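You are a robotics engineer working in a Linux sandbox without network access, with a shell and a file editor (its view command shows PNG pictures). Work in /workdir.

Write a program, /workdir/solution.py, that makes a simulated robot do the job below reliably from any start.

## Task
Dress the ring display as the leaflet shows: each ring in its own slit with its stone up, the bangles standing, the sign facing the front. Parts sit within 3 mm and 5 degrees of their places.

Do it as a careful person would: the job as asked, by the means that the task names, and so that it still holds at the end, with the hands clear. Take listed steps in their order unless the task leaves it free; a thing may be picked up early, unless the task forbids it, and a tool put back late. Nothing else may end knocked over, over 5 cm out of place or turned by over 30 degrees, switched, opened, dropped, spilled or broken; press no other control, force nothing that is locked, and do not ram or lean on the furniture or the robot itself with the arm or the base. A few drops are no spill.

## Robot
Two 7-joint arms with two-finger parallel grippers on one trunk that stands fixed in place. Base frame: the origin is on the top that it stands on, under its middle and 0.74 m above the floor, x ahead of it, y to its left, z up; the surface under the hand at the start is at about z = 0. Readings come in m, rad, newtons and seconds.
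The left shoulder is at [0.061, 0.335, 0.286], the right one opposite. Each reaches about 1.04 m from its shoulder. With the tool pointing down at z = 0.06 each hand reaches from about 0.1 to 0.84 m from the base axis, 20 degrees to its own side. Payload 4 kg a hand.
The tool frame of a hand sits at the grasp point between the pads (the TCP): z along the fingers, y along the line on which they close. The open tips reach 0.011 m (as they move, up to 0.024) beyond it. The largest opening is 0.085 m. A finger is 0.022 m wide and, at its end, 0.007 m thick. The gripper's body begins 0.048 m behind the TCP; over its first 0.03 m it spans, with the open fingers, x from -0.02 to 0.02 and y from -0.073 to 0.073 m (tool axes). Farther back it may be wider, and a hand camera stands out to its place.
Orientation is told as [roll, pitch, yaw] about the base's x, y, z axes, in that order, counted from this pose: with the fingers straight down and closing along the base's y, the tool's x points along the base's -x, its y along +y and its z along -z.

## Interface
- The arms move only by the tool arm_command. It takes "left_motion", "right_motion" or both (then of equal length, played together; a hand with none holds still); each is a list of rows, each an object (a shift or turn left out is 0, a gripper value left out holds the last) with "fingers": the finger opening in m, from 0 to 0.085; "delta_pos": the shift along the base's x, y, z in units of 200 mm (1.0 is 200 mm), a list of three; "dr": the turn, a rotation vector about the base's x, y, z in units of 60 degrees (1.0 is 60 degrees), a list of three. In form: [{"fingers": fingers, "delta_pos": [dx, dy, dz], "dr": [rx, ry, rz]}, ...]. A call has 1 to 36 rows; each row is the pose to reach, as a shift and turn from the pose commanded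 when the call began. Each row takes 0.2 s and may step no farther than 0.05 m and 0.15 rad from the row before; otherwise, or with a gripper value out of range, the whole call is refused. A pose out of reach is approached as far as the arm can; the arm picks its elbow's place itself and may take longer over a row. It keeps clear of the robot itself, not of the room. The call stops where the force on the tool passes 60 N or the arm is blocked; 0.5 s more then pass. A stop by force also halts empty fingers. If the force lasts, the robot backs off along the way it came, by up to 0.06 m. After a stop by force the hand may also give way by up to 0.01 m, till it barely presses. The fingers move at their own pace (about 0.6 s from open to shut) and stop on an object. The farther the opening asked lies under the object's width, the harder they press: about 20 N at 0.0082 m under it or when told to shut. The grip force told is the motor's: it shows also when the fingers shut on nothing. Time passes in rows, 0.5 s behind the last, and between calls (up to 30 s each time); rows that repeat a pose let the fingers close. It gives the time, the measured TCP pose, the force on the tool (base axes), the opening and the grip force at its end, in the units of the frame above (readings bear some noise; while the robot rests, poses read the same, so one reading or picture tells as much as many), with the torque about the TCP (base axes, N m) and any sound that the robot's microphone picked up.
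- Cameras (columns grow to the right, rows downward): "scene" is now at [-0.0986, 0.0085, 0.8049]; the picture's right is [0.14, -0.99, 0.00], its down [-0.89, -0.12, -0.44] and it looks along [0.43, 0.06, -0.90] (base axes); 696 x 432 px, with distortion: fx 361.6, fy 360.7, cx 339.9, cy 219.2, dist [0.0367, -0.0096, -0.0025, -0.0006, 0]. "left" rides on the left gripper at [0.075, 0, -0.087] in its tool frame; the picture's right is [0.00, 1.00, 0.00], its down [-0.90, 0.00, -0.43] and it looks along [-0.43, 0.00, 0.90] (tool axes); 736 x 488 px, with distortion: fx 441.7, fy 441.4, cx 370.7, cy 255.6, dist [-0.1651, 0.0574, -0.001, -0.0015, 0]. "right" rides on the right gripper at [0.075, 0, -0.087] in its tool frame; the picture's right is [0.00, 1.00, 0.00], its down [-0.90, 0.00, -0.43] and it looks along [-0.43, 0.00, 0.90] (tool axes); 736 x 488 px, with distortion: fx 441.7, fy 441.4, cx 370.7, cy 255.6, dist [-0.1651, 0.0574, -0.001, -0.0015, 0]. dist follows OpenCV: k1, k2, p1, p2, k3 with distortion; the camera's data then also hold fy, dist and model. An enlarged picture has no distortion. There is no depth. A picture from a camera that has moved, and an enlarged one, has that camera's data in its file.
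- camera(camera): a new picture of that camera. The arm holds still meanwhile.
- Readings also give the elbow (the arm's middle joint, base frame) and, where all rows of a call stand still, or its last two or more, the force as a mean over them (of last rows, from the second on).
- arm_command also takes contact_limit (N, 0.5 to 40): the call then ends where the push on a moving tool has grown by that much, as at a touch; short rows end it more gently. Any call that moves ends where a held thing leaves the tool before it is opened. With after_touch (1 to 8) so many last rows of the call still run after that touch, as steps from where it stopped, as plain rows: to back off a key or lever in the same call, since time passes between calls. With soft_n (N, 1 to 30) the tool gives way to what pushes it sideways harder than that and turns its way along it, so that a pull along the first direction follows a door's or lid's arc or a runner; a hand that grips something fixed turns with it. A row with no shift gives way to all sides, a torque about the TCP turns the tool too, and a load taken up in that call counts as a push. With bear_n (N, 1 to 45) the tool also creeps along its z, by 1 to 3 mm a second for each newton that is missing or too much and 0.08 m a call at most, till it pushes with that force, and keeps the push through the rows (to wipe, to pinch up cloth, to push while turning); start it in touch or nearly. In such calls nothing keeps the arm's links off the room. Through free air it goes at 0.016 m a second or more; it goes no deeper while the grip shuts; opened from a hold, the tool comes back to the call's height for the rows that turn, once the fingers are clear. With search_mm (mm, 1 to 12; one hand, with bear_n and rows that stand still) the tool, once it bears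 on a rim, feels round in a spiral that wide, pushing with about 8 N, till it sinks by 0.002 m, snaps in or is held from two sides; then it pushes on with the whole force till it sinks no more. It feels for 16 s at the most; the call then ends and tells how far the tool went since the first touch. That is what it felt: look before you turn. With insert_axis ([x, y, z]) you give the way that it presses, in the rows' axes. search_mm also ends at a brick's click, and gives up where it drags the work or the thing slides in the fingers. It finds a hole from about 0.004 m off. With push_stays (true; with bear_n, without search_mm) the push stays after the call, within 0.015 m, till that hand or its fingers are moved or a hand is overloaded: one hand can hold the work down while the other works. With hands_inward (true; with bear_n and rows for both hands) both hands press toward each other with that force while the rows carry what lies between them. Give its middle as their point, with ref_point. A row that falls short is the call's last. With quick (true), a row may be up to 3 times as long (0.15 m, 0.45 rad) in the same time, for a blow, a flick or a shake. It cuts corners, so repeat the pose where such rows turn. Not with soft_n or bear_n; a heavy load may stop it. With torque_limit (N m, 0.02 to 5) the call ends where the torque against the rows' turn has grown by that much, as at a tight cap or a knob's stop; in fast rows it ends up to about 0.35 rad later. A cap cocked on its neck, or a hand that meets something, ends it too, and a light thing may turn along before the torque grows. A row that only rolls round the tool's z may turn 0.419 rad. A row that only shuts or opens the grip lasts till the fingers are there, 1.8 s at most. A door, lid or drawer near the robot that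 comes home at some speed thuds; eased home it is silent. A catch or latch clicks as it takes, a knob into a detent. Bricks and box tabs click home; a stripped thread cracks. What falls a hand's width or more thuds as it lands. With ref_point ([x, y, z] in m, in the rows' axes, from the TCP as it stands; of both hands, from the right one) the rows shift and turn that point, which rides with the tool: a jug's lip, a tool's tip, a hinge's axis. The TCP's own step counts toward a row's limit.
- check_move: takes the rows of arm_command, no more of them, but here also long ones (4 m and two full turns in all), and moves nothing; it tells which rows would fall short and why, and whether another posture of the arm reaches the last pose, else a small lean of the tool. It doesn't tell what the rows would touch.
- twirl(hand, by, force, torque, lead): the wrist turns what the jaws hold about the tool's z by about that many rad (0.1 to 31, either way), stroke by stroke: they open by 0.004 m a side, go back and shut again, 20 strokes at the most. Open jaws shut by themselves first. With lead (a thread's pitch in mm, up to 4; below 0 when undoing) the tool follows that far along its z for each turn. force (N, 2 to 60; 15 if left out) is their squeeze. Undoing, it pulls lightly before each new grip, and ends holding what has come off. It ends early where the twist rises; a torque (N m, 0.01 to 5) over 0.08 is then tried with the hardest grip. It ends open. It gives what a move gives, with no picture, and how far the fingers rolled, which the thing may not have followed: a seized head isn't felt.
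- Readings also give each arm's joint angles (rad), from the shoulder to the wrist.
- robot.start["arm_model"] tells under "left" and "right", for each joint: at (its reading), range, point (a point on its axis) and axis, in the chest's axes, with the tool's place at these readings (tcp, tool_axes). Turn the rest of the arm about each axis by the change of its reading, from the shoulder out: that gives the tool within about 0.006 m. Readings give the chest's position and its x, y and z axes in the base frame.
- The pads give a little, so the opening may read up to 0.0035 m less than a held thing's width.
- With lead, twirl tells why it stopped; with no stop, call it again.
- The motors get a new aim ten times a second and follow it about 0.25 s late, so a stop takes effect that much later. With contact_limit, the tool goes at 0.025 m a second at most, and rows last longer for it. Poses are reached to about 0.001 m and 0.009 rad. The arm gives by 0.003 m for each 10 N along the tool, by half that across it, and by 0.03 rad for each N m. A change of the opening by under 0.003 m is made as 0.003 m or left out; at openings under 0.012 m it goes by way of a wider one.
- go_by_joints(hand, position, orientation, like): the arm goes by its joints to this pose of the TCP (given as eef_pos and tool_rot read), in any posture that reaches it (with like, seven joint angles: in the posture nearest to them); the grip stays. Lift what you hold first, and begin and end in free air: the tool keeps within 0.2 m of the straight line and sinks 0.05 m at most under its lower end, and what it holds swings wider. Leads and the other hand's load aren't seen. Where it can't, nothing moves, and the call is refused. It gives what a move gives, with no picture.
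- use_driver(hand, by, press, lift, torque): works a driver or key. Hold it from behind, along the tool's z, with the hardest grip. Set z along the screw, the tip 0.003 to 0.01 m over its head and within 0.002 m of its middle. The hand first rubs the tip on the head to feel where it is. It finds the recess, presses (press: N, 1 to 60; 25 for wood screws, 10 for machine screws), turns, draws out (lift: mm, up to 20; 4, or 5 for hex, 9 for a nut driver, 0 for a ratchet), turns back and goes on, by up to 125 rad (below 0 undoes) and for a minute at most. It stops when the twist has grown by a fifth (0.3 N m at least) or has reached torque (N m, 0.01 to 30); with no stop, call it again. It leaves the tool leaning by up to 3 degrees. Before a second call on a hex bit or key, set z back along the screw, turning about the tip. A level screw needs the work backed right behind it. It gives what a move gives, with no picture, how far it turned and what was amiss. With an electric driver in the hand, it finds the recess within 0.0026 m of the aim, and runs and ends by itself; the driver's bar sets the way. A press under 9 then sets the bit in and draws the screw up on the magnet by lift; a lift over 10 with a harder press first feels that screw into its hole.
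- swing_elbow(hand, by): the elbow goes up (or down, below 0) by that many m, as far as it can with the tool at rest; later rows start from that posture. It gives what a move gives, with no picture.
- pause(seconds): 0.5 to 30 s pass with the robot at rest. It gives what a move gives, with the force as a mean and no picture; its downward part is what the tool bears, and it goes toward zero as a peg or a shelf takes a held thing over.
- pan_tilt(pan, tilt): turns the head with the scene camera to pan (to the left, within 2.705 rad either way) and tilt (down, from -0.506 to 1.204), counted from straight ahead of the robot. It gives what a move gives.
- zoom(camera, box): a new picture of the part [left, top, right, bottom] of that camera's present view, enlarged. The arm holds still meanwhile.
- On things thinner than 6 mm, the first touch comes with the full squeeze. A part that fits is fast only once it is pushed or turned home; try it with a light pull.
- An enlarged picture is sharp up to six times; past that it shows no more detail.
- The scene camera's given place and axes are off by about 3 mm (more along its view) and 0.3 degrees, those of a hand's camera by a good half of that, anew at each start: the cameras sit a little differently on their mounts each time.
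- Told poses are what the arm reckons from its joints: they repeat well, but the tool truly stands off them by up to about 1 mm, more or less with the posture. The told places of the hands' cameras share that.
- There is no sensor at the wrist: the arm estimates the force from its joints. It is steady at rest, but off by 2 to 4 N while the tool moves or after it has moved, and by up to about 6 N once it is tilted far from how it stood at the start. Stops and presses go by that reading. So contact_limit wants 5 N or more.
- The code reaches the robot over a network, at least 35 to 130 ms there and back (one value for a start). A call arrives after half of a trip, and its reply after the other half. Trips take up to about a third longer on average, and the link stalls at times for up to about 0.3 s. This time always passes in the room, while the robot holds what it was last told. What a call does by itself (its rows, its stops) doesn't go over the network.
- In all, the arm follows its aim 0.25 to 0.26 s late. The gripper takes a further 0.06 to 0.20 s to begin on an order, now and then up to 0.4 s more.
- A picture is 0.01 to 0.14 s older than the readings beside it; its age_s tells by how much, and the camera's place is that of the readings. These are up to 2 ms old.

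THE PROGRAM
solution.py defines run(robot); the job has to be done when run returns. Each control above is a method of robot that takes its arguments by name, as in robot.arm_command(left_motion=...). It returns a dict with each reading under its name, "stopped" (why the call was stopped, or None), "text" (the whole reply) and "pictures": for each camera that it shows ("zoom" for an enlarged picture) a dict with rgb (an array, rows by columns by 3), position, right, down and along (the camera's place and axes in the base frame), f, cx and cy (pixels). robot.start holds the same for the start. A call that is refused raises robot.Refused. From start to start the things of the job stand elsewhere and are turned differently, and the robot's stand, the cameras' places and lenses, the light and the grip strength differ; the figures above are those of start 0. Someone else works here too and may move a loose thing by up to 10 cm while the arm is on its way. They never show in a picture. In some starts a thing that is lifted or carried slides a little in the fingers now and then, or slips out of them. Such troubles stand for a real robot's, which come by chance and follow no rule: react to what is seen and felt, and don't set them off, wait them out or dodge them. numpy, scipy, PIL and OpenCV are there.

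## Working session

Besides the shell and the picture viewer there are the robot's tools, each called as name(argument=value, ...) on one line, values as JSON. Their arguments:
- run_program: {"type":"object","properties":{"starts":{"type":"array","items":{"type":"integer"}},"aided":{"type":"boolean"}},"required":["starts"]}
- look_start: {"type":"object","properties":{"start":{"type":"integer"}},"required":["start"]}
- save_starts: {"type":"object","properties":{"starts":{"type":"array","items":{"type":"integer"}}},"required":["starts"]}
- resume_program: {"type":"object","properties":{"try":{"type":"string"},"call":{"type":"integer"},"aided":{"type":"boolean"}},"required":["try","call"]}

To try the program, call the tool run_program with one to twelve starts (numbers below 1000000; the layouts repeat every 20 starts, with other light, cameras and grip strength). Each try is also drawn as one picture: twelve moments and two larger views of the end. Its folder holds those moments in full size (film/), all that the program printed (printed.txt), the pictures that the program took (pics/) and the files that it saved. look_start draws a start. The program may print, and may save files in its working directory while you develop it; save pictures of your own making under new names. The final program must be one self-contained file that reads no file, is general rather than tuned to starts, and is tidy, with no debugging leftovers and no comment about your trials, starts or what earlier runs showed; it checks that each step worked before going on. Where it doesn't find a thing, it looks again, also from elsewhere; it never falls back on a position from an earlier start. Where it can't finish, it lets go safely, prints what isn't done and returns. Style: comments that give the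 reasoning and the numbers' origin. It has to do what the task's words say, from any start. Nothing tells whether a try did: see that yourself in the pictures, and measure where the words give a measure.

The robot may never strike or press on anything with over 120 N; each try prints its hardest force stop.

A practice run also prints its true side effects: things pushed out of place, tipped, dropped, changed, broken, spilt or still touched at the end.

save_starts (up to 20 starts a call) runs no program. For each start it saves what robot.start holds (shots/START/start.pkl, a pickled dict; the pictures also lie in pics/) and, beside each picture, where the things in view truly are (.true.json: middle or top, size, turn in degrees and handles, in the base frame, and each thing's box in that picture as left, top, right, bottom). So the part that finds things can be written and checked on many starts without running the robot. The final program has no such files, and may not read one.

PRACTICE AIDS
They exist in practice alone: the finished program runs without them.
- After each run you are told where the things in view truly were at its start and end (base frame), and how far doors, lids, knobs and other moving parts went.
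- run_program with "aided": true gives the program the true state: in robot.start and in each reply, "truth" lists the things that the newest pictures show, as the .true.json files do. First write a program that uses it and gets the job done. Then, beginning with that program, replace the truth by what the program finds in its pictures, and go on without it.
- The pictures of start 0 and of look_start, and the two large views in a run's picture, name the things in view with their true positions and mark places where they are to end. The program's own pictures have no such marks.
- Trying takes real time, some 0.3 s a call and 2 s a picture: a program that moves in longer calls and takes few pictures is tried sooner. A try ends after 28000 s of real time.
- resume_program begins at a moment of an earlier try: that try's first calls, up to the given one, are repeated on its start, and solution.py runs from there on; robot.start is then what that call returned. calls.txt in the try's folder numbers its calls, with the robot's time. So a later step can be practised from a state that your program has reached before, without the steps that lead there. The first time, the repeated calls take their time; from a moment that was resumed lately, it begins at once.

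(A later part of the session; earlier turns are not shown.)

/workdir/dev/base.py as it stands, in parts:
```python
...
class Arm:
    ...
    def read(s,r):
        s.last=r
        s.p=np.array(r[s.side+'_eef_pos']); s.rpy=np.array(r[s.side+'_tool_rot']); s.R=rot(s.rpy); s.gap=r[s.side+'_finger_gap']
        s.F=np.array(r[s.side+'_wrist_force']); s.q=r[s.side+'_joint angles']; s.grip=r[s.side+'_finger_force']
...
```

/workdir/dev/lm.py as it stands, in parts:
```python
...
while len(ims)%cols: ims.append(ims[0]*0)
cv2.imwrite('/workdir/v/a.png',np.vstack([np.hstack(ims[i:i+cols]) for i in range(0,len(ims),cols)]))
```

View /workdir/v/a1.png

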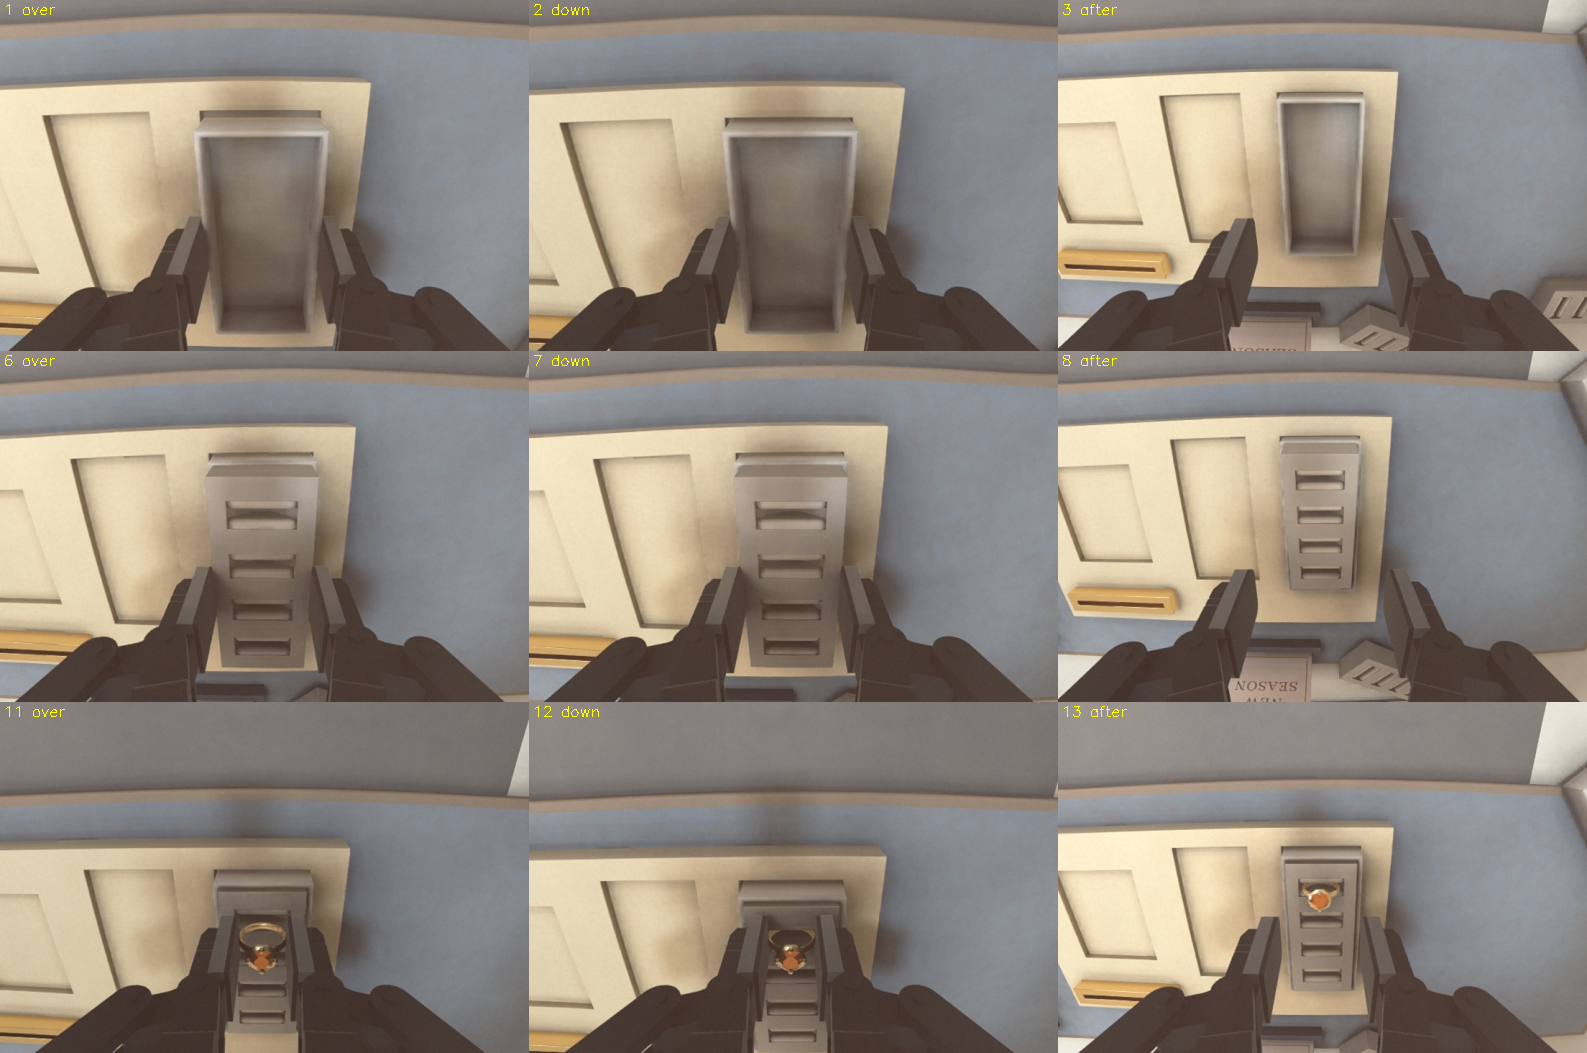

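View /workdir/v/a2.png

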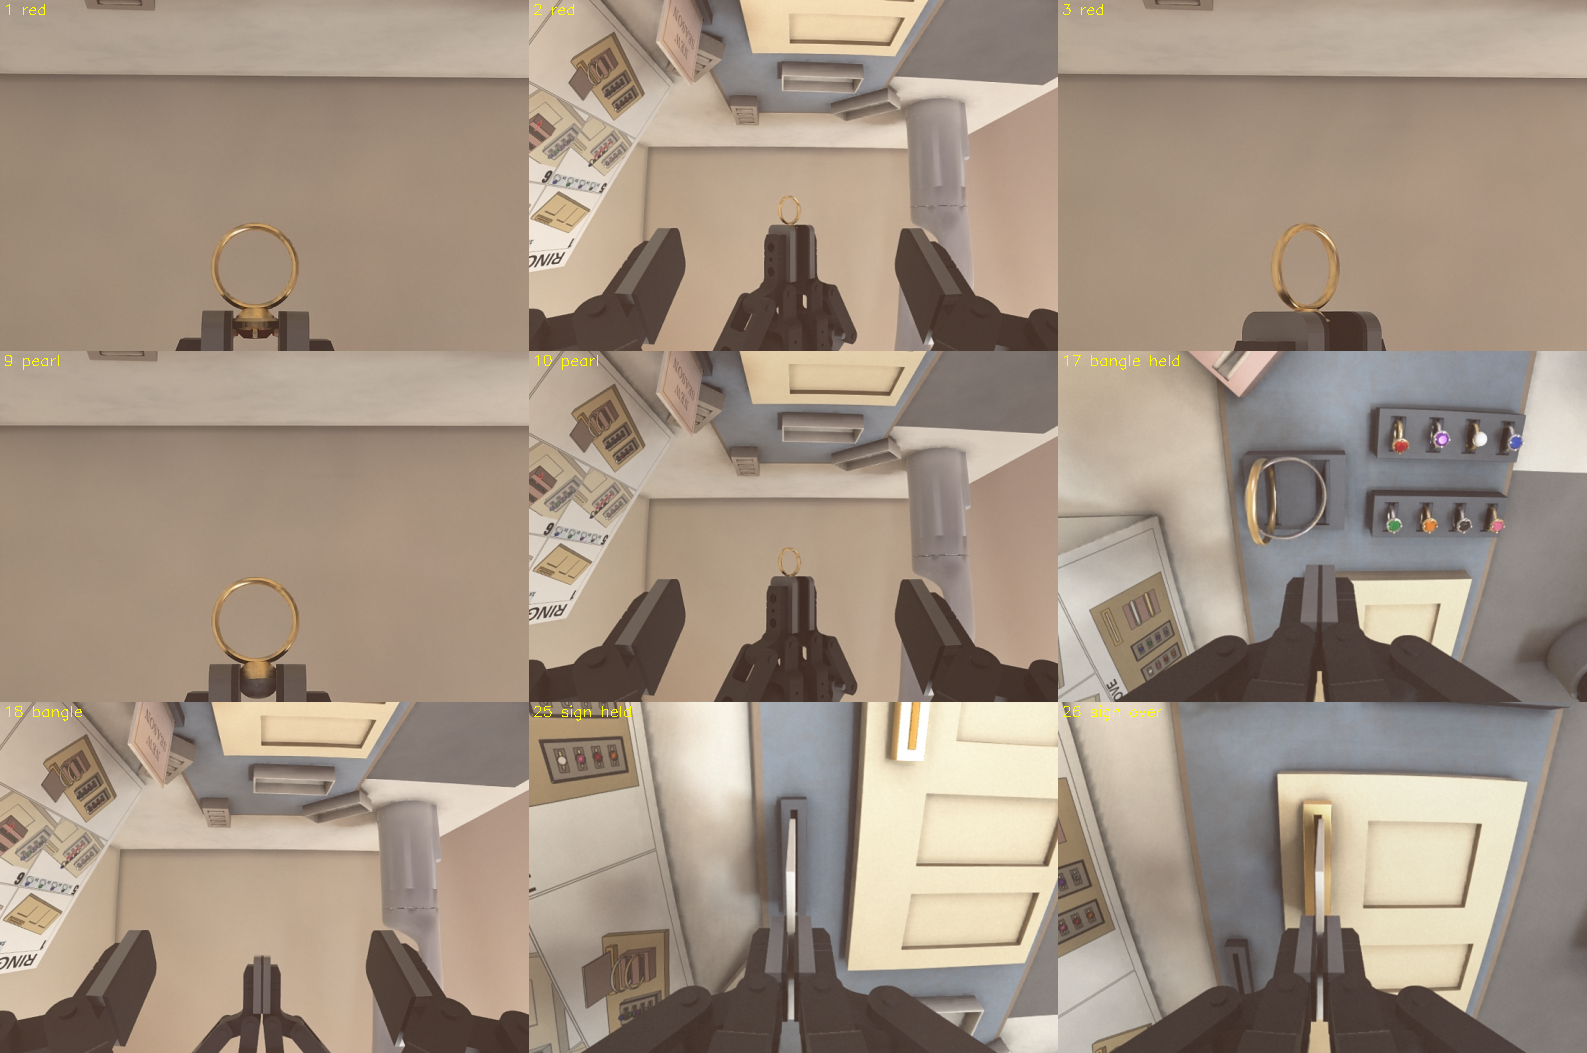

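View /workdir/v/a3.png

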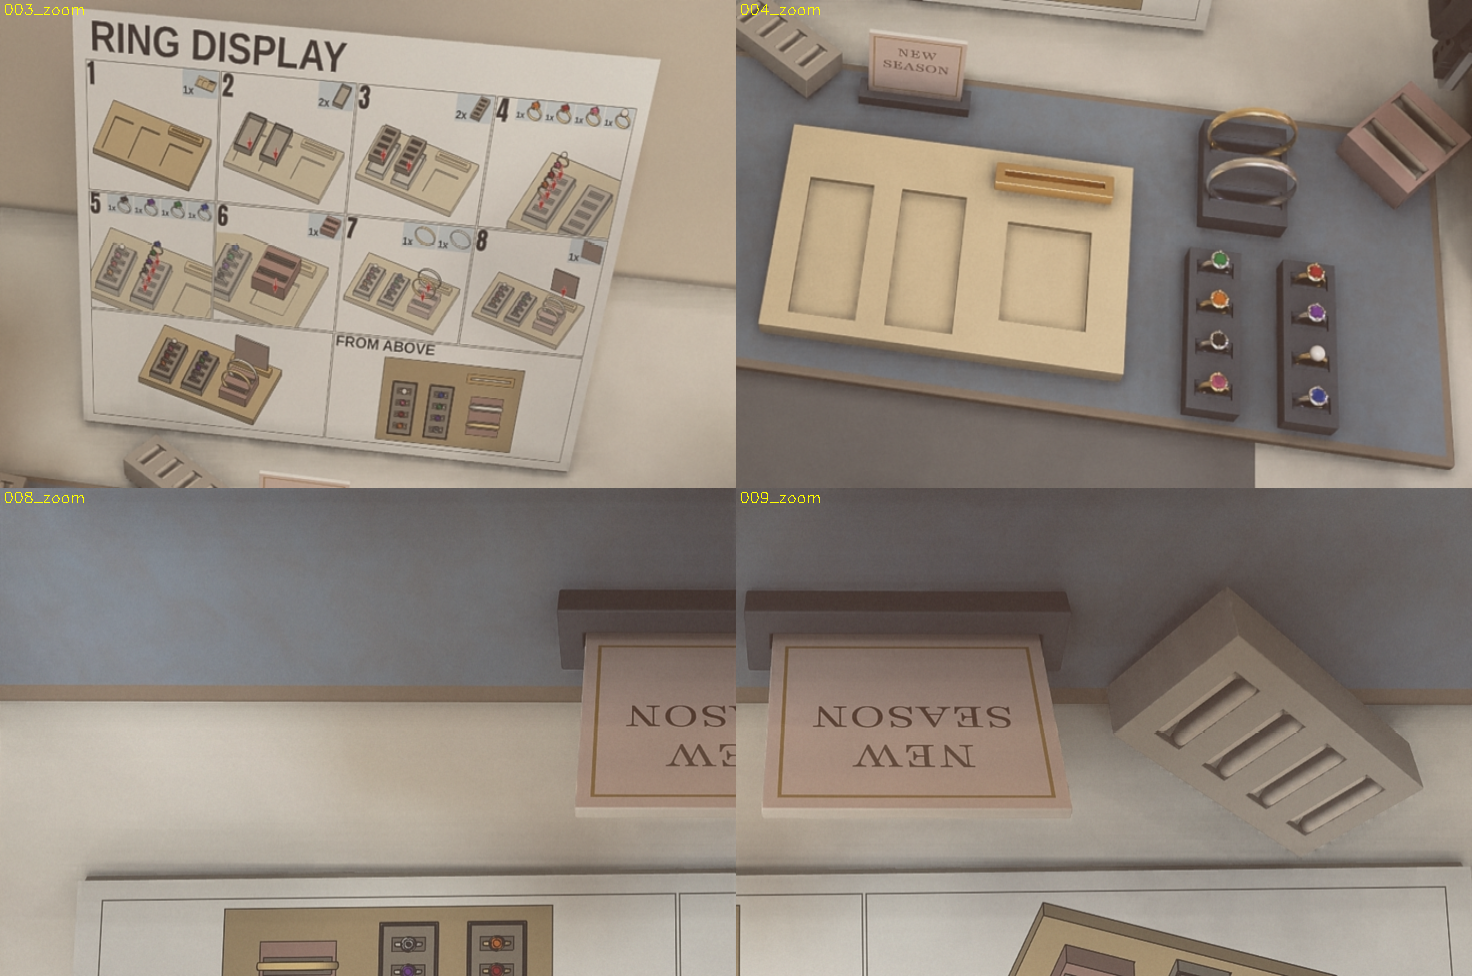

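```bash
cd /workdir; python - <<'E'
import json,glob,collections
c=collections.Counter()
for s in range(20):
    for f in glob.glob(f'shots/{s}/pics/*.true.json'):
        for n in set(t['name'] for t in json.load(open(f))['things']): c[n]+=1
print(c)
for s in (0,9,4):
    d=json.load(open(f'shots/{s}/pics/000_scene.true.json'))
    print(s,[k for k in d],[ (t['name'],t.get('centre'),t.get('size'),t.get('yaw')) for t in d['things'][14:]])
import pickle
st=pickle.load(open('shots/0/start.pkl','rb')); print(st.keys()); print(st['arm_model']['left']); print({k:v for k,v in st['pictures']['scene'].items() if k!='rgb'})
for s in range(0,20,3):
    st=pickle.load(open(f'shots/{s}/start.pkl','rb')); print(s,st['left_eef_pos'],st['right_eef_pos'],st['left_tool_rot'],st['head pan, tilt'],st['pictures']['scene']['position'],st['pictures']['scene']['f'],st['pictures']['left']['f'],st['chest position'])
E
cat dev/g3.py dev/g4.py
```

```text
Counter({'new season sign': 60, 'slotted bangle block': 60, 'round silver display bangle': 60, 'slotted ring pad': 60, 'black cocktail ring': 60, 'round gold display bangle': 60, 'empty ring frame': 60, 'pink cocktail ring': 57, 'purple cocktail ring': 57, 'blue cocktail ring': 57, 'red cocktail ring': 54, 'white pearl cocktail ring': 51, 'orange cocktail ring': 48, 'green cocktail ring': 48, 'ring display leaflet': 15, 'display deck': 9, 'pink polishing cloth': 9, 'ring display board': 6, 'cloth basket': 6, 'purple display cloth': 3})
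0 ['time_s', 'things'] [('round silver display bangle', [0.331, -0.205, 0.045], [0.062, 0.006, 0.062], -90.0), ('new season sign', [0.385, 0.04, 0.047], [0.07, 0.003, 0.075], -90.0)]
9 ['time_s', 'things'] [('ring display leaflet', [0.511, -0.019, 0.133], [0.42, 0.193, 0.265], -95.0), ('cloth basket', [0.373, -0.6, 0.04], [0.24, 0.29, 0.08], -90.0)]
4 ['time_s', 'things'] [('round silver display bangle', [0.331, -0.305, 0.045], [0.062, 0.006, 0.062], -90.0), ('new season sign', [0.385, -0.06, 0.047], [0.07, 0.003, 0.075], -90.0)]
dict_keys(['stopped', 'text', 'time', 'left_eef_pos', 'left_tool_rot', 'left_wrist_force', 'left_moment', 'left_finger_gap', 'left_finger_force', 'left_joint angles', 'left_elbow', 'right_eef_pos', 'right_tool_rot', 'right_wrist_force', 'right_moment', 'right_finger_gap', 'right_finger_force', 'right_joint angles', 'right_elbow', 'chest position', 'chest axes', 'head pan, tilt', 'pictures', 'arm_model'])
{'at': [0.15935, 0.31765, -0.44576, 1.42803, 0.13614, 1.42646, 2.53544], 'range': [[-3.05433, 3.05433], [-2.19911, 2.19911], [-3.05433, 3.05433], [0.03491, 2.53073], [-3.05433, 3.05433], [-2.04204, 2.04204], [-3.05433, 3.05433]], 'point': [[0.06, 0.33, -0.1283], [0.0609, 0.3353, 0.0], [0.1267, 0.3312, 0.1999], [0.1881, 0.3155, 0.4006], [0.3543, 0.1929, 0.3715], [0.4404, 0.1331, 0.3563], [0.4402, 0.1329, 0.1888]], 'axis': [[0.0, 0.0, -1.0], [0.1588, 0.9873, 0.0], [0.3084, -0.0496, 0.95], [0.5476, 0.8259, -0.1346], [0.8138, -0.563, -0.1437], [0.5689, 0.8224, -0.0004], [-0.0001, -0.0004, -1.0]], 'slides': [False, False, False, False, False, False, False], 'tcp': [0.4402, 0.1328, 0.0468], 'tool_axes': [[-1.0, -0.001, 0.0001], [-0.001, 1.0, -0.0004], [-0.0001, -0.0004, -1.0]]}
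{'position': array([-0.0986,  0.0085,  0.8049]), 'right': array([ 0.1363, -0.9907,  0.    ]), 'down': array([-0.8902, -0.1224, -0.4388]), 'along': array([ 0.4347,  0.0598, -0.8986]), 'f': 361.6, 'cx': 339.9, 'cy': 219.2, 'fy': 360.7, 'dist': array([ 0.0367, -0.0096, -0.0025, -0.0006,  0.    ]), 'model': 'radial', 'age_s': 0.04}
0 [0.4405, 0.1327, 0.3324] [0.4811, -0.2531, 0.3123] [0.0, 0.0, 0.0] [0.136, 1.117] [-0.0986  0.0085  0.8049] 361.6 441.7 [0.0002, -0.0, 0.2858]
3 [0.4246, 0.1745, 0.2633] [0.48, -0.2551, 0.2553] [0.002, 0.0, -0.002] [0.169, 1.201] [-0.1049  0.0094  0.8   ] 290.5 441.7 [0.0002, 0.0001, 0.2858]
6 [0.3663, 0.0847, 0.3357] [0.4108, -0.2075, 0.3421] [0.0, 0.002, -0.002] [0.108, 1.08] [-0.0959  0.007   0.8072] 319.5 441.7 [-0.0, -0.0, 0.2858]
9 [0.5428, -0.0205, 0.3171] [0.4298, -0.4572, 0.3084] [0.0, 0.0, 0.0] [-0.023, 1.201] [-0.1041 -0.0013  0.7999] 276.4 441.7 [0.0002, -0.0001, 0.2858]
12 [0.4564, 0.0557, 0.2691] [0.4829, -0.3174, 0.2977] [0.002, 0.0, -0.001] [-0.065, 1.042] [-0.0932 -0.0042  0.8096] 265.6 441.7 [0.0, 0.0002, 0.2858]
15 [0.4224, 0.1818, 0.3113] [0.4886, -0.2382, 0.2909] [0.0, 0.0, 0.0] [0.122, 1.079] [-0.0959  0.0079  0.8073] 317.5 441.7 [0.0, 0.0, 0.2858]
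18 [0.4298, 0.1616, 0.2618] [0.4686, -0.2756, 0.3414] [0.0, 0.002, 0.0] [0.251, 1.047] [-0.0954  0.0166  0.8093] 348.8 441.7 [-0.0001, 0.0001, 0.2857]
from geo import *
L=pickle.load(open('/workdir/runs/004_start0/log.pkl','rb')); cam=np.load('cam4.npy')
tip=lambda g:.011+np.sqrt(.0575**2-(g/2-.0057)**2)-.044
ims=[]
for i in range(9,16):
    v=V(L[i]); v.corr(cam); p=L[i]; g=p['gap']
    def model(x):
        S=[]
        for s in (-1,1):
            yi=s*(g/2+x[0])+x[5]; yo=s*(g/2+x[1])+x[5]; zt=tip(g)+x[2]; zb=zt-.0375+x[3]; hx=.011; o=np.array([x[4],0,0])
            S+=[([hx,yi,zb],[hx,yi,zt-.003]),([hx,yo,zb+.012],[hx,yo,zt-.003]),([hx-.001,yi+s*.001,zt],[hx-.001,yo-s*.001,zt]),([hx-.003,yi,zt],[-hx+.003,yi,zt]),([-hx,yi,zt-.003],[-hx,yi,zb+.005])]
        return (np.array(S)+o)@p['R'].T+p['tcp']
    x,obs=fit([v],model,[0,.0066,0,0,0,0],lambda x:None,lambda x:x/.01,rngs=(8,5,3,2,2),mask=None)
    print(g,round(tip(g),4),x*1000)
    if i in (9,11,13): P,T=samples(model(x),14); ims.append(draw(v,P,obs[0][0][obs[0][2]],3)[860:1460,300:1900])
cv2.imwrite('../v/a.png',cv2.resize(np.vstack(ims),None,fx=.8,fy=.8))
from geo import *
L=pickle.load(open('/workdir/runs/007_start0/log.pkl','rb'))
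def rectify(i,axis,lo,hi,s,grid):
    v=V(L[i]); p,R,g=L[i]['other']
    a,z=np.meshgrid(np.arange(lo[0],hi[0],s),np.arange(lo[1],hi[1],s))
    P=p+a[...,None]*R[:,axis]+z[...,None]*R[:,2]; u=v.proj(P).astype(np.float32)
    im=cv2.remap(v.rgb,u[...,0],u[...,1],cv2.INTER_CUBIC)[...,::-1].copy()
    for x in np.arange(np.ceil(lo[0]/grid)*grid,hi[0],grid): c=int((x-lo[0])/s); im[::4,c]=(0,255,0); cv2.putText(im,'%.0f'%(x*1000),(c,10),0,.35,(0,255,255))
    for x in np.arange(np.ceil(lo[1]/grid)*grid,hi[1],grid): c=int((x-lo[1])/s); im[c,::4]=(0,255,0); cv2.putText(im,'%.0f'%(x*1000),(0,c),0,.35,(0,255,255))
    return cv2.resize(im,(500,500))
a=[rectify(1,1,(-.0175,.0125),(.0175,.0475),.00007,.005),rectify(5,0,(-.0175,.0125),(.0175,.0475),.00007,.005),rectify(9,1,(-.0175,.0125),(.0175,.0475),.00007,.005)]
b=[rectify(6,0,(-.11,-.17),(.11,.05),.00044,.02),rectify(7,1,(-.11,-.17),(.11,.05),.00044,.02),rectify(0,1,(-.04,-.02),(.04,.06),.00016,.01)]
cv2.imwrite('../v/a.png',np.vstack([np.hstack(a),np.hstack(b)]))
```

```bash
mkdir -p /workdir/src; cd /workdir; cat > src/00_head.py <<'E'
"""Dress the ring display as its leaflet shows.

Lengths are in mm and angles in rad. A pose is a 4x4 matrix into the base frame.

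Every thing is found by fitting a model of its edges to the pictures: first in the
scene camera's, then in those of the hand that takes it. A held part is measured
again, together with its place, just before it goes in, and checked afterwards.
"""
import itertools
from dataclasses import dataclass, field
from functools import cached_property, lru_cache

import cv2
import numpy as np
from numpy.linalg import inv, norm
from scipy.optimize import linear_sum_assignment
from scipy.spatial.transform import Rotation

DEG = np.pi / 180
X, Y, Z = np.eye(3)


class Trouble(Exception):
    """A step did not work out; the job decides whether to try again."""


E
cat > src/10_geometry.py <<'E'
# ---------------------------------------------------------------- geometry

def pose(shift=(0, 0, 0), turn=(0, 0, 0)):
    """A pose from a shift and a rotation vector; both may be stacks."""
    shift, turn = np.broadcast_arrays(np.array(shift, float), np.array(turn, float))
    matrix = np.zeros(shift.shape[:-1] + (4, 4))
    matrix[..., :3, :3] = Rotation.from_rotvec(turn.copy()).as_matrix()
    matrix[..., :3, 3] = shift
    matrix[..., 3, 3] = 1
    return matrix


def apply(matrix, points):
    """Points (n x 3) moved by one pose or by each of a stack."""
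    return points @ np.swapaxes(matrix[..., :3, :3], -1, -2) + matrix[..., None, :3, 3]


def rotvec(matrix):
    return Rotation.from_matrix(matrix[..., :3, :3]).as_rotvec()


def nudged(matrix, shift=(0, 0, 0), turn=(0, 0, 0)):
    """The pose shifted, and turned about its own origin, in the base's axes."""
    result = pose(turn=turn) @ matrix
    result[..., :3, 3] = matrix[..., :3, 3] + shift
    return result


def apart(a, b):
    """Distance and angle between two poses."""
    return norm(a[..., :3, 3] - b[..., :3, 3], axis=-1), norm(rotvec(inv(a) @ b), axis=-1)


def unit(vector):
    return vector / (norm(vector, axis=-1, keepdims=True) + 1e-12)


def angle_between(a, b):
    return np.arctan2(norm(np.cross(a, b), axis=-1), np.sum(a * b, -1))


def swing(a, b):
    """The shortest turn that takes direction a to direction b."""
    return unit(np.cross(a, b)) * angle_between(a, b)


def box(x, y, z):
    """A box from its three spans; a single number is a half span about zero."""
    return np.array([span if np.ndim(span) else (-span, span) for span in (x, y, z)], float).T


def corners(a_box):
    return np.array(list(itertools.product(*a_box.T)))


def box_distance(points, boxes):
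    """Distance of each point from the nearest of the boxes, negative inside."""
    points = points[..., None, :]
    over = np.maximum(boxes[:, 0] - points, points - boxes[:, 1])
    return (norm(np.maximum(over, 0), axis=-1) + np.minimum(over.max(-1), 0)).min(-1)


def ray_spans(starts, ways, boxes):
    """How far along each ray it enters and leaves each box."""
    scale = 1 / np.where(abs(ways) < 1e-9, 1e-9, ways)[..., None, :]
    low, high = ((boxes[:, side] - starts[..., None, :]) * scale for side in (0, 1))
    return np.minimum(low, high).max(-1), np.maximum(low, high).min(-1)


def skin(a_box, spacing):
    """Points spread over the faces of a box."""
    axes = [np.linspace(low, high, int(np.ceil((high - low) / spacing)) + 1) for low, high in a_box.T]
    grid = np.stack(np.meshgrid(*axes), -1).reshape(-1, 3)
    return grid[((grid == a_box[0]) | (grid == a_box[1])).any(1)]


E
cat > src/30_vision.py <<'E'
# ---------------------------------------------------------------- vision

BLURS = (12, 8, 5, 3, 1.8, 1)   # px; a fit goes from coarse to fine
CLUTTER = 0.3                   # the edge support that a wrong pose gets by chance


class View:
    """A picture as an ideal pinhole camera at a known pose would have taken it."""

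    def __init__(self, rgb, usable, camera, focal, centre):
        self.rgb, self.usable, self.camera, self.focal = rgb, usable, camera, focal
        self.centre = np.array(centre, float)
        self.fields = {}

    @classmethod
    def of(cls, picture, camera=None):
        if camera is None:
            camera = told_camera(picture)
        rgb, focal = picture["rgb"], picture["f"]
        centre = np.array([picture["cx"], picture["cy"]])
        usable = np.full(rgb.shape[:2], 255, np.uint8)
        if "dist" in picture:
            # Straightening a barrel-shaped picture pushes its rim outward.
            lens = np.array([[focal, 0, centre[0]], [0, picture["fy"], centre[1]], [0, 0, 1]])
            centre = centre + (40, 20)
            ideal = np.array([[focal, 0, centre[0]], [0, focal, centre[1]], [0, 0, 1]])
            maps = cv2.initUndistortRectifyMap(lens, np.array(picture["dist"], float), None, ideal,
                                               (rgb.shape[1] + 80, rgb.shape[0] + 40), cv2.CV_32FC1)
            rgb = cv2.remap(rgb, *maps, cv2.INTER_CUBIC, borderMode=cv2.BORDER_REPLICATE)
            usable = cv2.remap(usable, *maps, cv2.INTER_NEAREST)
        return cls(rgb, cv2.erode(usable, np.ones((5, 5)), borderValue=0), camera, focal, centre)

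    @property
    def eye(self):
        return self.camera[:3, 3]

    def pixels(self, local):
        """Where points in the camera's own frame show."""
        return local[..., :2] / np.maximum(local[..., 2:], 1) * self.focal + self.centre

    def project(self, points):
        return self.pixels(apply(inv(self.camera), points))

    def rays(self, pixels):
        flat = (pixels - self.centre) / self.focal
        return np.concatenate([flat, np.ones_like(flat[..., :1])], -1) @ self.camera[:3, :3].T

    def at_height(self, pixels, z):
        rays = self.rays(pixels)
        return self.eye + rays * (z - self.eye[2])[..., None] / np.minimum(rays[..., 2:], -0.05)

    def shows(self, pixels):
        return lookup(self.usable, pixels, cv2.INTER_NEAREST) > 0

    def blank(self, points, margin=3):
        """Leave out the part of the picture that a convex body covers."""
        local = apply(inv(self.camera), points)
        if local[:, 2].min() > 5:
            hull = cv2.convexHull(np.clip(self.pixels(local), -9999, 9999).astype(np.int32))
            cv2.fillConvexPoly(self.usable, hull, 0)
            cv2.polylines(self.usable, [hull], True, 0, 2 * margin)

    @cached_property
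    def edgels(self):
        """Edge points, found to a part of a pixel, with their doubled direction."""
        # Logarithms make an edge in the hand's shadow count like one in the light.
        image = cv2.GaussianBlur(np.log(self.rgb.astype(np.float32) + 20), (0, 0), 0.9)
        gx, gy = (cv2.Scharr(image, -1, dx, 1 - dx, scale=1 / 32) for dx in (1, 0))
        tensor = cv2.GaussianBlur(np.dstack([(gx * gx - gy * gy).sum(2), 2 * (gx * gy).sum(2)]), (0, 0), 0.6)
        strength = np.sqrt(cv2.magnitude(tensor[..., 0].copy(), tensor[..., 1].copy()))
        grain = max(3.5 * np.median(strength), 0.008)
        rows, columns = np.nonzero((strength > 0.6 * grain) & (self.usable > 0))
        doubled, here = unit(tensor[rows, columns]), strength[rows, columns]
        heading = np.arctan2(doubled[:, 1], doubled[:, 0]) / 2
        across = np.stack([np.cos(heading), np.sin(heading)], 1)
        where = np.stack([columns, rows], 1)
        before, after = lookup(strength, where - across), lookup(strength, where + across)
        ridge = (here > before) & (here >= after)
        offset = 0.5 * (before - after)[ridge] / (before - 2 * here + after)[ridge]
        weight = 1 / (1 + (grain / here[ridge]) ** 3)
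        return where[ridge] + across[ridge] * offset[:, None], doubled[ridge] * weight[:, None]

    def edges(self, blur):
        """The edgels blurred so that a clear line peaks at 1, as a map of doubled directions."""
        if blur not in self.fields:
            self.fields[blur] = spread_edgels(*self.edgels, self.usable.shape, blur)
        return self.fields[blur]


def told_camera(picture):
    camera = pose(np.array(picture["position"]) * 1000)
    axes = np.column_stack([picture[axis] for axis in ("right", "down", "along")])
    camera[:3, :3] = Rotation.from_matrix(axes).as_matrix()
    return camera


def lookup(image, pixels, how=cv2.INTER_LINEAR):
    """The image's values at an array of (column, row) positions, 0 outside."""
    flat = np.clip(pixels, -9, 30000).astype(np.float32).reshape(-1, 2)
    count = len(flat)
    grid = np.resize(flat, (count // 1024 + 1, 1024, 2))    # OpenCV limits a map's width
    values = cv2.remap(image, grid, None, how)
    return values.reshape((-1,) + image.shape[2:])[:count].reshape(pixels.shape[:-1] + image.shape[2:])


def spread_edgels(where, doubled, shape, blur):
    height, width = shape
    image = np.zeros((height * width, 2), np.float32)
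    where = np.clip(where, 0, (width - 1.01, height - 1.01))
    whole, part = where.astype(int), where % 1
    for step in itertools.product((0, 1), repeat=2):
        share = np.where(step, part, 1 - part).prod(1)
        np.add.at(image, (whole + step) @ (1, width), (doubled * share[:, None]).astype(np.float32))
    image = cv2.GaussianBlur(image.reshape(height, width, 2), (0, 0), blur) * np.float32(2.6 * blur)
    return image / np.maximum(norm(image, axis=2, keepdims=True) / np.float32(1.3), 1)


def agreement(edges, normals):
    """How well edge map values back up lines with these normals; 0 from 30 degrees off."""
    nx, ny = normals[..., 0], normals[..., 1]
    along = edges[..., 0] * (nx * nx - ny * ny) + edges[..., 1] * 2 * nx * ny
    return np.maximum(2 * along - np.hypot(edges[..., 0], edges[..., 1]), 0)


class Sighting:
    """A shape's edges as one view would show them, at each of a stack of poses."""

    def __init__(self, view, shape, poses, others=()):
        self.view, self.shape = view, shape
        eyes = apply(inv(poses), view.eye[None])
        points, _ = shape.outline(eyes)
        seen = ~shape.hides(points, eyes, own=True)
        world = apply(poses, points)
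        for other in others:
            into = inv(other.pose)
            seen &= ~other.shape.hides(apply(into, world), apply(into, view.eye[None]))
        self.seen = seen & view.shows(view.project(world))

    def measure(self, poses, blur):
        """Each edge point's support, the way to the edge near it in px, and that way's
        derivatives by a shift and turn of the shape in its own frame."""
        view = self.view
        to_camera = inv(view.camera) @ poses
        points, planes = self.shape.outline(apply(inv(poses), view.eye[None]))
        local = apply(to_camera, points)
        normals = (planes @ np.swapaxes(to_camera[:, :3, :3], 1, 2))[..., :2]
        length = norm(normals, axis=-1, keepdims=True) + 1e-9
        normals /= length
        probes = view.pixels(local) + np.array([-blur, 0, blur])[:, None, None, None] * normals
        before, here, after = agreement(lookup(view.edges(blur), probes), normals)
        # For a blurred line the probes' centroid lies at 0.55 of the way to it.
        way = blur * (after - before) / (before + here + after + 0.05) / 0.55
        slopes = np.concatenate([planes, np.cross(points, planes)], -1)
        slopes *= view.focal / (np.maximum(local[..., 2:], 1) * length)
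        return np.minimum(here, 1) * self.seen, way, slopes


@dataclass
class Fit:
    pose: np.ndarray
    quality: float      # mean support of the edges that should show, 0 to 1
    coverage: float     # the share of the shape's edges that should show, summed over views
    score: float


def fit(shape, views, guesses, shift, turn, others=(), tries=24, axes=np.eye(3)):
    """The pose of a shape that best explains the views.

    shift and turn tell how far off a guess may be, along and about the given axes.
    Many tries start about the guesses and slide down ever less blurred edge maps;
    the worse half drops out at each step.
    """
    guesses = np.reshape(guesses, (-1, 4, 4))
    slack = np.concatenate([np.broadcast_to(shift, 3), np.broadcast_to(turn, 3)])
    origins = guesses[np.arange(max(tries, len(guesses))) % len(guesses)]
    jitter = np.random.default_rng(0).normal(size=(len(origins), 6)) * slack * 0.8
    jitter[:len(guesses)] = 0
    poses = nudged(origins, jitter[:, :3] @ axes.T, jitter[:, 3:] @ axes.T)
    scale = max(view.focal / norm(view.eye - guesses[0, :3, 3]) for view in views)
    reach = scale * max(slack[:3].max(), slack[3:].max() * shape.radius / 2)
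    blurs = [blur for blur in BLURS if blur <= max(0.7 * reach, 3)]

    def strain():
        turns = rotvec(poses @ inv(origins))
        return np.hstack([(poses - origins)[:, :3, 3] @ axes, turns @ axes]) / slack

    for blur in blurs:
        sightings = [Sighting(view, shape, poses, others) for view in views]
        # Neighbouring points err together: a view is worth some 40 separate ones.
        worth = 40 / len(shape.points) / (0.4 * blur) ** 2
        for _ in range(4):
            prior = np.zeros((len(poses), 6, 6))
            prior[:, :3, :3] = prior[:, 3:, 3:] = axes.T @ poses[:, :3, :3]
            prior /= slack[:, None]
            matrix = np.swapaxes(prior, 1, 2) @ prior
            pull = -np.swapaxes(prior, 1, 2) @ strain()[..., None]
            for sighting in sightings:
                support, way, slopes = sighting.measure(poses, blur)
                weighted = np.swapaxes(slopes * (worth * support)[..., None], 1, 2)
                matrix, pull = matrix + weighted @ slopes, pull + weighted @ way[..., None]
            step = np.linalg.solve(matrix, pull)[..., 0]
            poses = poses @ pose(step[:, :3], step[:, 3:])
        backed = sum(sighting.measure(poses, blur)[0].mean(1) for sighting in sightings)
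        shown = sum(sighting.seen.mean(1) for sighting in sightings)
        scores = backed - CLUTTER * shown - 0.003 * (strain() ** 2).sum(1)
        order = np.argsort(-scores)[:max(len(poses) * 2 // 3, 6)]
        poses, origins = poses[order], origins[order]
    best = order[0]
    return Fit(poses[0], backed[best] / max(shown[best], 0.05), shown[best], scores[best])


E
cat > src/20_shapes.py <<'E'
# ---------------------------------------------------------------- shapes

class Shape:
    """A thing's edges, for finding it, and its solid boxes, for keeping clear of it.

    An edge point has a place, a direction and, where the edge is the outline of a
    rounded rod, the two half axes of the rod's section and the side that it lies on.
    """

    def __init__(self, name, edges, solids, pockets=(), opaque=True):
        self.name, self.opaque = name, opaque
        table = np.vstack(edges)
        self.points, self.tangents, self.axis_a, self.axis_b = np.split(table, 4, axis=1)
        self.solids = np.array(solids)
        self.pockets = np.reshape(pockets, (-1, 2, 3))
        self.bounds = np.array([self.solids[:, 0].min(0), self.solids[:, 1].max(0)])
        self.radius = norm(corners(self.bounds), axis=1).max()

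    def outline(self, eyes):
        """The edge points as seen from each eye, and the normals of their planes of sight."""
        planes = unit(np.cross(self.tangents, self.points - eyes))
        a, b = (np.sum(planes * axis, -1, keepdims=True) for axis in (self.axis_a, self.axis_b))
        return self.points + (a * self.axis_a + b * self.axis_b) / (np.hypot(a, b) + 1e-9), planes

    def hides(self, points, eyes, own=False):
        """Which points the shape covers from the eyes. Sight is free within a pocket."""
        if not self.opaque:
            return np.zeros(points.shape[:-1], bool)
        ways = unit(eyes - points)
        free = np.zeros(points.shape[:-1] + (1,))
        if len(self.pockets):
            enter, leave = ray_spans(points, ways, self.pockets + [[-0.2], [0.2]])
            free = np.where((enter <= 0) & (leave > 0), leave, 0).max(-1, keepdims=True)
        enter, leave = ray_spans(points, ways, self.solids + ([[0.15], [-0.15]] if own else 0))
        return (leave > np.maximum(enter, free)).any(-1)

    @cached_property
    def cloud(self):
        return np.vstack([skin(solid, 6) for solid in self.solids])


def line(a, b, spacing, rod=0):
    """Edge points along a straight edge, or along both outlines of a rod of that radius."""
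    a, b = np.array(a, float), np.array(b, float)
    count = max(round(norm(b - a) / spacing), 2)
    along = unit(b - a)
    first = unit(np.cross(along, Z if abs(along[2]) < 0.9 else X))
    points = a + (b - a) * (np.arange(count)[:, None] + 0.5) / count
    rest = [np.concatenate([side * along, rod * first, rod * np.cross(along, first)])
            for side in ((1, -1) if rod else (1,))]
    return np.vstack([np.hstack([points, np.tile(row, (count, 1))]) for row in rest])


def rim(a_box, spacing, level=1):
    """The four edges round a box's top, or with level 0 round its bottom."""
    (x0, y0, _), (x1, y1, _) = a_box
    ring = [(x, y, a_box[level, 2]) for x, y in ((x0, y0), (x1, y0), (x1, y1), (x0, y1), (x0, y0))]
    return np.vstack([line(a, b, spacing) for a, b in zip(ring, ring[1:])])


def box_edges(a_box, spacing):
    uprights = [line((x, y, a_box[0, 2]), (x, y, a_box[1, 2]), spacing)
                for x in a_box[:, 0] for y in a_box[:, 1]]
    # The foot is often lost in its own shadow, so it gets fewer points.
    return np.vstack([rim(a_box, spacing), rim(a_box, 2 * spacing, 0)] + uprights)


def hoop(centre, normal, radius, count, radial, axial, sides=(1, -1)):
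    """Both outlines of a round band whose section has these half widths."""
    first = unit(np.cross(normal, Y))
    angles = np.linspace(0, 2 * np.pi, count, endpoint=False)[:, None]
    out = np.cos(angles) * first + np.sin(angles) * np.cross(normal, first)
    return np.vstack([np.hstack([centre + radius * out, side * np.cross(normal, out), radial * out,
                                 np.tile(axial * normal, (count, 1))]) for side in sides])


def slotted(name, body, slots, spacing):
    return Shape(name, [box_edges(body, spacing)] + [rim(slot, spacing * 0.7) for slot in slots],
                 [body], slots)


def row_of(xs, x, y, z):
    return [box(x, y, z) + (centre, 0, 0) for centre in xs]


# The sizes were measured in close pictures of the parts. As a part sits on the deck,
# its x points to the back and its z up.
SLITS = (-31.5, -10.5, 10.5, 31.5)
BANGLE_SLOTS = (-16, 16)
FRAME_HOLLOW = box(47, 20.5, (-5.5, 9.5))
FRAME = Shape("frame", [box_edges(box(49, 22.5, 9.5), 6), rim(FRAME_HOLLOW, 6), rim(FRAME_HOLLOW, 8, 0)],
              [box(49, 22.5, 9.5)], [FRAME_HOLLOW])
PAD = slotted("pad", box(46, 19.5, 9), row_of(SLITS, 5.25, 12.5, (-2, 9)), 6)
BLOCK = slotted("block", box(35, 29, 13), row_of(BANGLE_SLOTS, 6.5, 26, (-2, 13)), 6)
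SIGN = Shape("sign", [box_edges(box(1.5, 35, 37.5), 4)], [box(1.5, 35, 37.5)])
BANGLE = Shape("bangle", [hoop(0, X, 30, 70, 1, 3)], [box(3, 31, 31)], opaque=False)
RING = Shape("ring", [hoop(0, X, 9.5, 32, 0.8, 1.55), hoop(13.2 * Z, Z, 4.5, 20, 1, 1.05)],
             [box(1.6, 10.3, 10.3), box(5.5, 5.5, (10, 17))], opaque=False)

# The deck's origin is the middle of its top.
FRAME_RECESSES = [box(50, 23.5, (-4, 0)) + (-14, y, 0) for y in (83, 16)]
BLOCK_RECESS = box(36, 30, (-4, 0)) + (-14, -68, 0)
SOCKET = box(8, 42, (0, 11)) + (52, -68, 0)
SOCKET_SLOT = box(2.1, 35.75, (1, 11)) + (52, -68, 0)
DECK = Shape("deck",
             [box_edges(box(75, 125, (-15, 0)), 12), box_edges(SOCKET, 8), rim(SOCKET_SLOT, 8)]
             + [rim(recess, 8, level) for recess in FRAME_RECESSES + [BLOCK_RECESS] for level in (0, 1)],
             [box(75, 125, (-15, 0)), SOCKET], FRAME_RECESSES + [BLOCK_RECESS, SOCKET_SLOT])


E
cat > dev/lib.py <<'E'
import glob,pickle,time,sys,json,types
import numpy as np
SRC=''.join(open(f).read() for f in sorted(glob.glob('/workdir/src/[0-9]*.py')))
exec(compile(SRC,'src','exec'),globals())
np.set_printoptions(precision=2,suppress=True,linewidth=180)
def draw(view,items,s=2,crop=None,blur=1,others=(),size=None):
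    im=view.rgb[...,::-1].copy(); im[view.usable==0]=im[view.usable==0]//2+np.uint8([40,0,0])
    allu=[]
    marks=[]
    for shape,T in items:
        sg=Sighting(view,shape,T[None],others); sup=sg.measure(T[None],blur)[0][0]
        P,_=shape.outline(apply(inv(T),view.eye[None])[None]); u=view.project(apply(T,P[0])); allu.append(u)
        marks+=[(a,b) for a,b,c in zip(u,sup,sg.seen[0]) if c]
    x0=y0=0
    if crop:
        u=np.vstack(allu); c=(u.min(0)+u.max(0))/2; h=max((u.max(0)-u.min(0)).max()/2+crop,10); x0,y0=c-h; s=(size or 480)/(2*h)
        im=cv2.warpAffine(im,np.array([[s,0,(.5-x0)*s-.5],[0,s,(.5-y0)*s-.5]]),(size or 480,)*2,flags=cv2.INTER_CUBIC)
    else: im=cv2.resize(im,None,fx=s,fy=s,interpolation=cv2.INTER_CUBIC)
    for a,b in marks:
        cv2.circle(im,tuple(int(x) for x in ((a-(x0,y0)+.5)*s-.5)*16),20,(0,int(255*min(1,b*1.5)),int(255*min(1,2*(1-b)))),-1,16,4)
    return im
def mont(ims,cols,out='/workdir/v/a.png',labels=None):
    ims=list(ims); h=max(i.shape[0] for i in ims); w=max(i.shape[1] for i in ims)
    ims=[cv2.copyMakeBorder(i,0,h-i.shape[0],0,w-i.shape[1],0) for i in ims]
    for i,l in zip(ims,labels or []): cv2.putText(i,str(l),(3,14),0,.5,(0,255,255),1)
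    while len(ims)%cols: ims.append(ims[0]*0)
    cv2.imwrite(out,np.vstack([np.hstack(ims[i:i+cols]) for i in range(0,len(ims),cols)]))
def show(T): return np.r_[T[:3,3],rotvec(T)/DEG]
E
cat > dev/t1.py <<'E'
from lib import *
L=pickle.load(open('/workdir/runs/004_start0/log.pkl','rb')); cam=np.load('/workdir/dev/cam4.npy')
C=pose(cam[:3]*1000,cam[3:])
def V(i): return View.of(L[i],told_camera(L[i])@C)
ims=[]
for name,shape,idx,g in [('deck',DECK,[0],pose((268,0,24))),('frame',FRAME,[31],pose((266,194,19),Z*-2*DEG)),('frame',FRAME,[32],pose((266,194,19),Z*-2*DEG)),
   ('pad',PAD,[28],pose((378,318,18),Z*86*DEG)),('pad',PAD,[29],pose((378,318,18),Z*86*DEG)),('pad',PAD,[30],pose((378,318,18),Z*86*DEG)),('pad',PAD,[27],pose((413,147,17),Z*54*DEG)),
   ('block',BLOCK,[26],pose((390,-321,22),Z*-44*DEG)),('block',BLOCK,[23],pose((390,-321,22),Z*-44*DEG)),('sign',SIGN,[27],pose((385,40,47))),('bangle',BANGLE,[23],pose((369,-205,45))),('ring',RING,[17],pose((247,-185,25.5)))]:
    vs=[V(i) for i in idx]; t=time.time(); f=fit(shape,vs,nudged(g,(2,-2,1),Z*.04),3,(.1,.1,.05)); print(name,len(shape.points),show(f.pose),'q %.2f c %.2f'%(f.quality,f.coverage),'%.2fs'%(time.time()-t))
    ims.append(draw(vs[0],[(shape,f.pose)],crop=10,size=400))
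mont(ims,4)
E
cd dev; python t1.py
```

```text
deck 386 [266.72   0.16  23.94   0.05  -0.02  -0.07] q 0.83 c 0.82 0.19s
frame 164 [264.44 194.71  17.2   -0.37   0.34  -2.25] q 0.75 c 0.78 0.11s
frame 164 [265.01 194.07  16.96  -0.86  -0.39  -2.36] q 0.65 c 0.84 0.11s
pad 148 [376.72 318.07  17.46  -0.27  -0.67  85.96] q 0.68 c 0.86 0.10s
pad 148 [376.36 318.1   17.54  -0.33  -0.56  85.68] q 0.62 c 0.86 0.11s
pad 148 [376.8  318.38  17.85  -0.24  -0.86  87.39] q 0.65 c 0.83 0.10s
pad 148 [412.02 147.98  16.47   5.49   8.96  55.08] q 0.55 c 0.91 0.09s
block 142 [ 388.58 -321.1    20.91    0.02   -0.44  -44.13] q 0.62 c 0.89 0.09s
block 142 [ 388.08 -320.96   21.5     0.28    0.74  -44.3 ] q 0.67 c 0.89 0.09s
sign 138 [388.14  42.1   40.92   0.66   1.67   0.25] q 0.80 c 0.63 0.11s
bangle 140 [ 368.73 -206.33   46.86    0.09   -0.9     0.9 ] q 0.51 c 1.00 0.09s
ring 104 [ 244.88 -183.11   28.32    5.82   -4.14    1.99] q 0.32 c 1.00 0.09s
```

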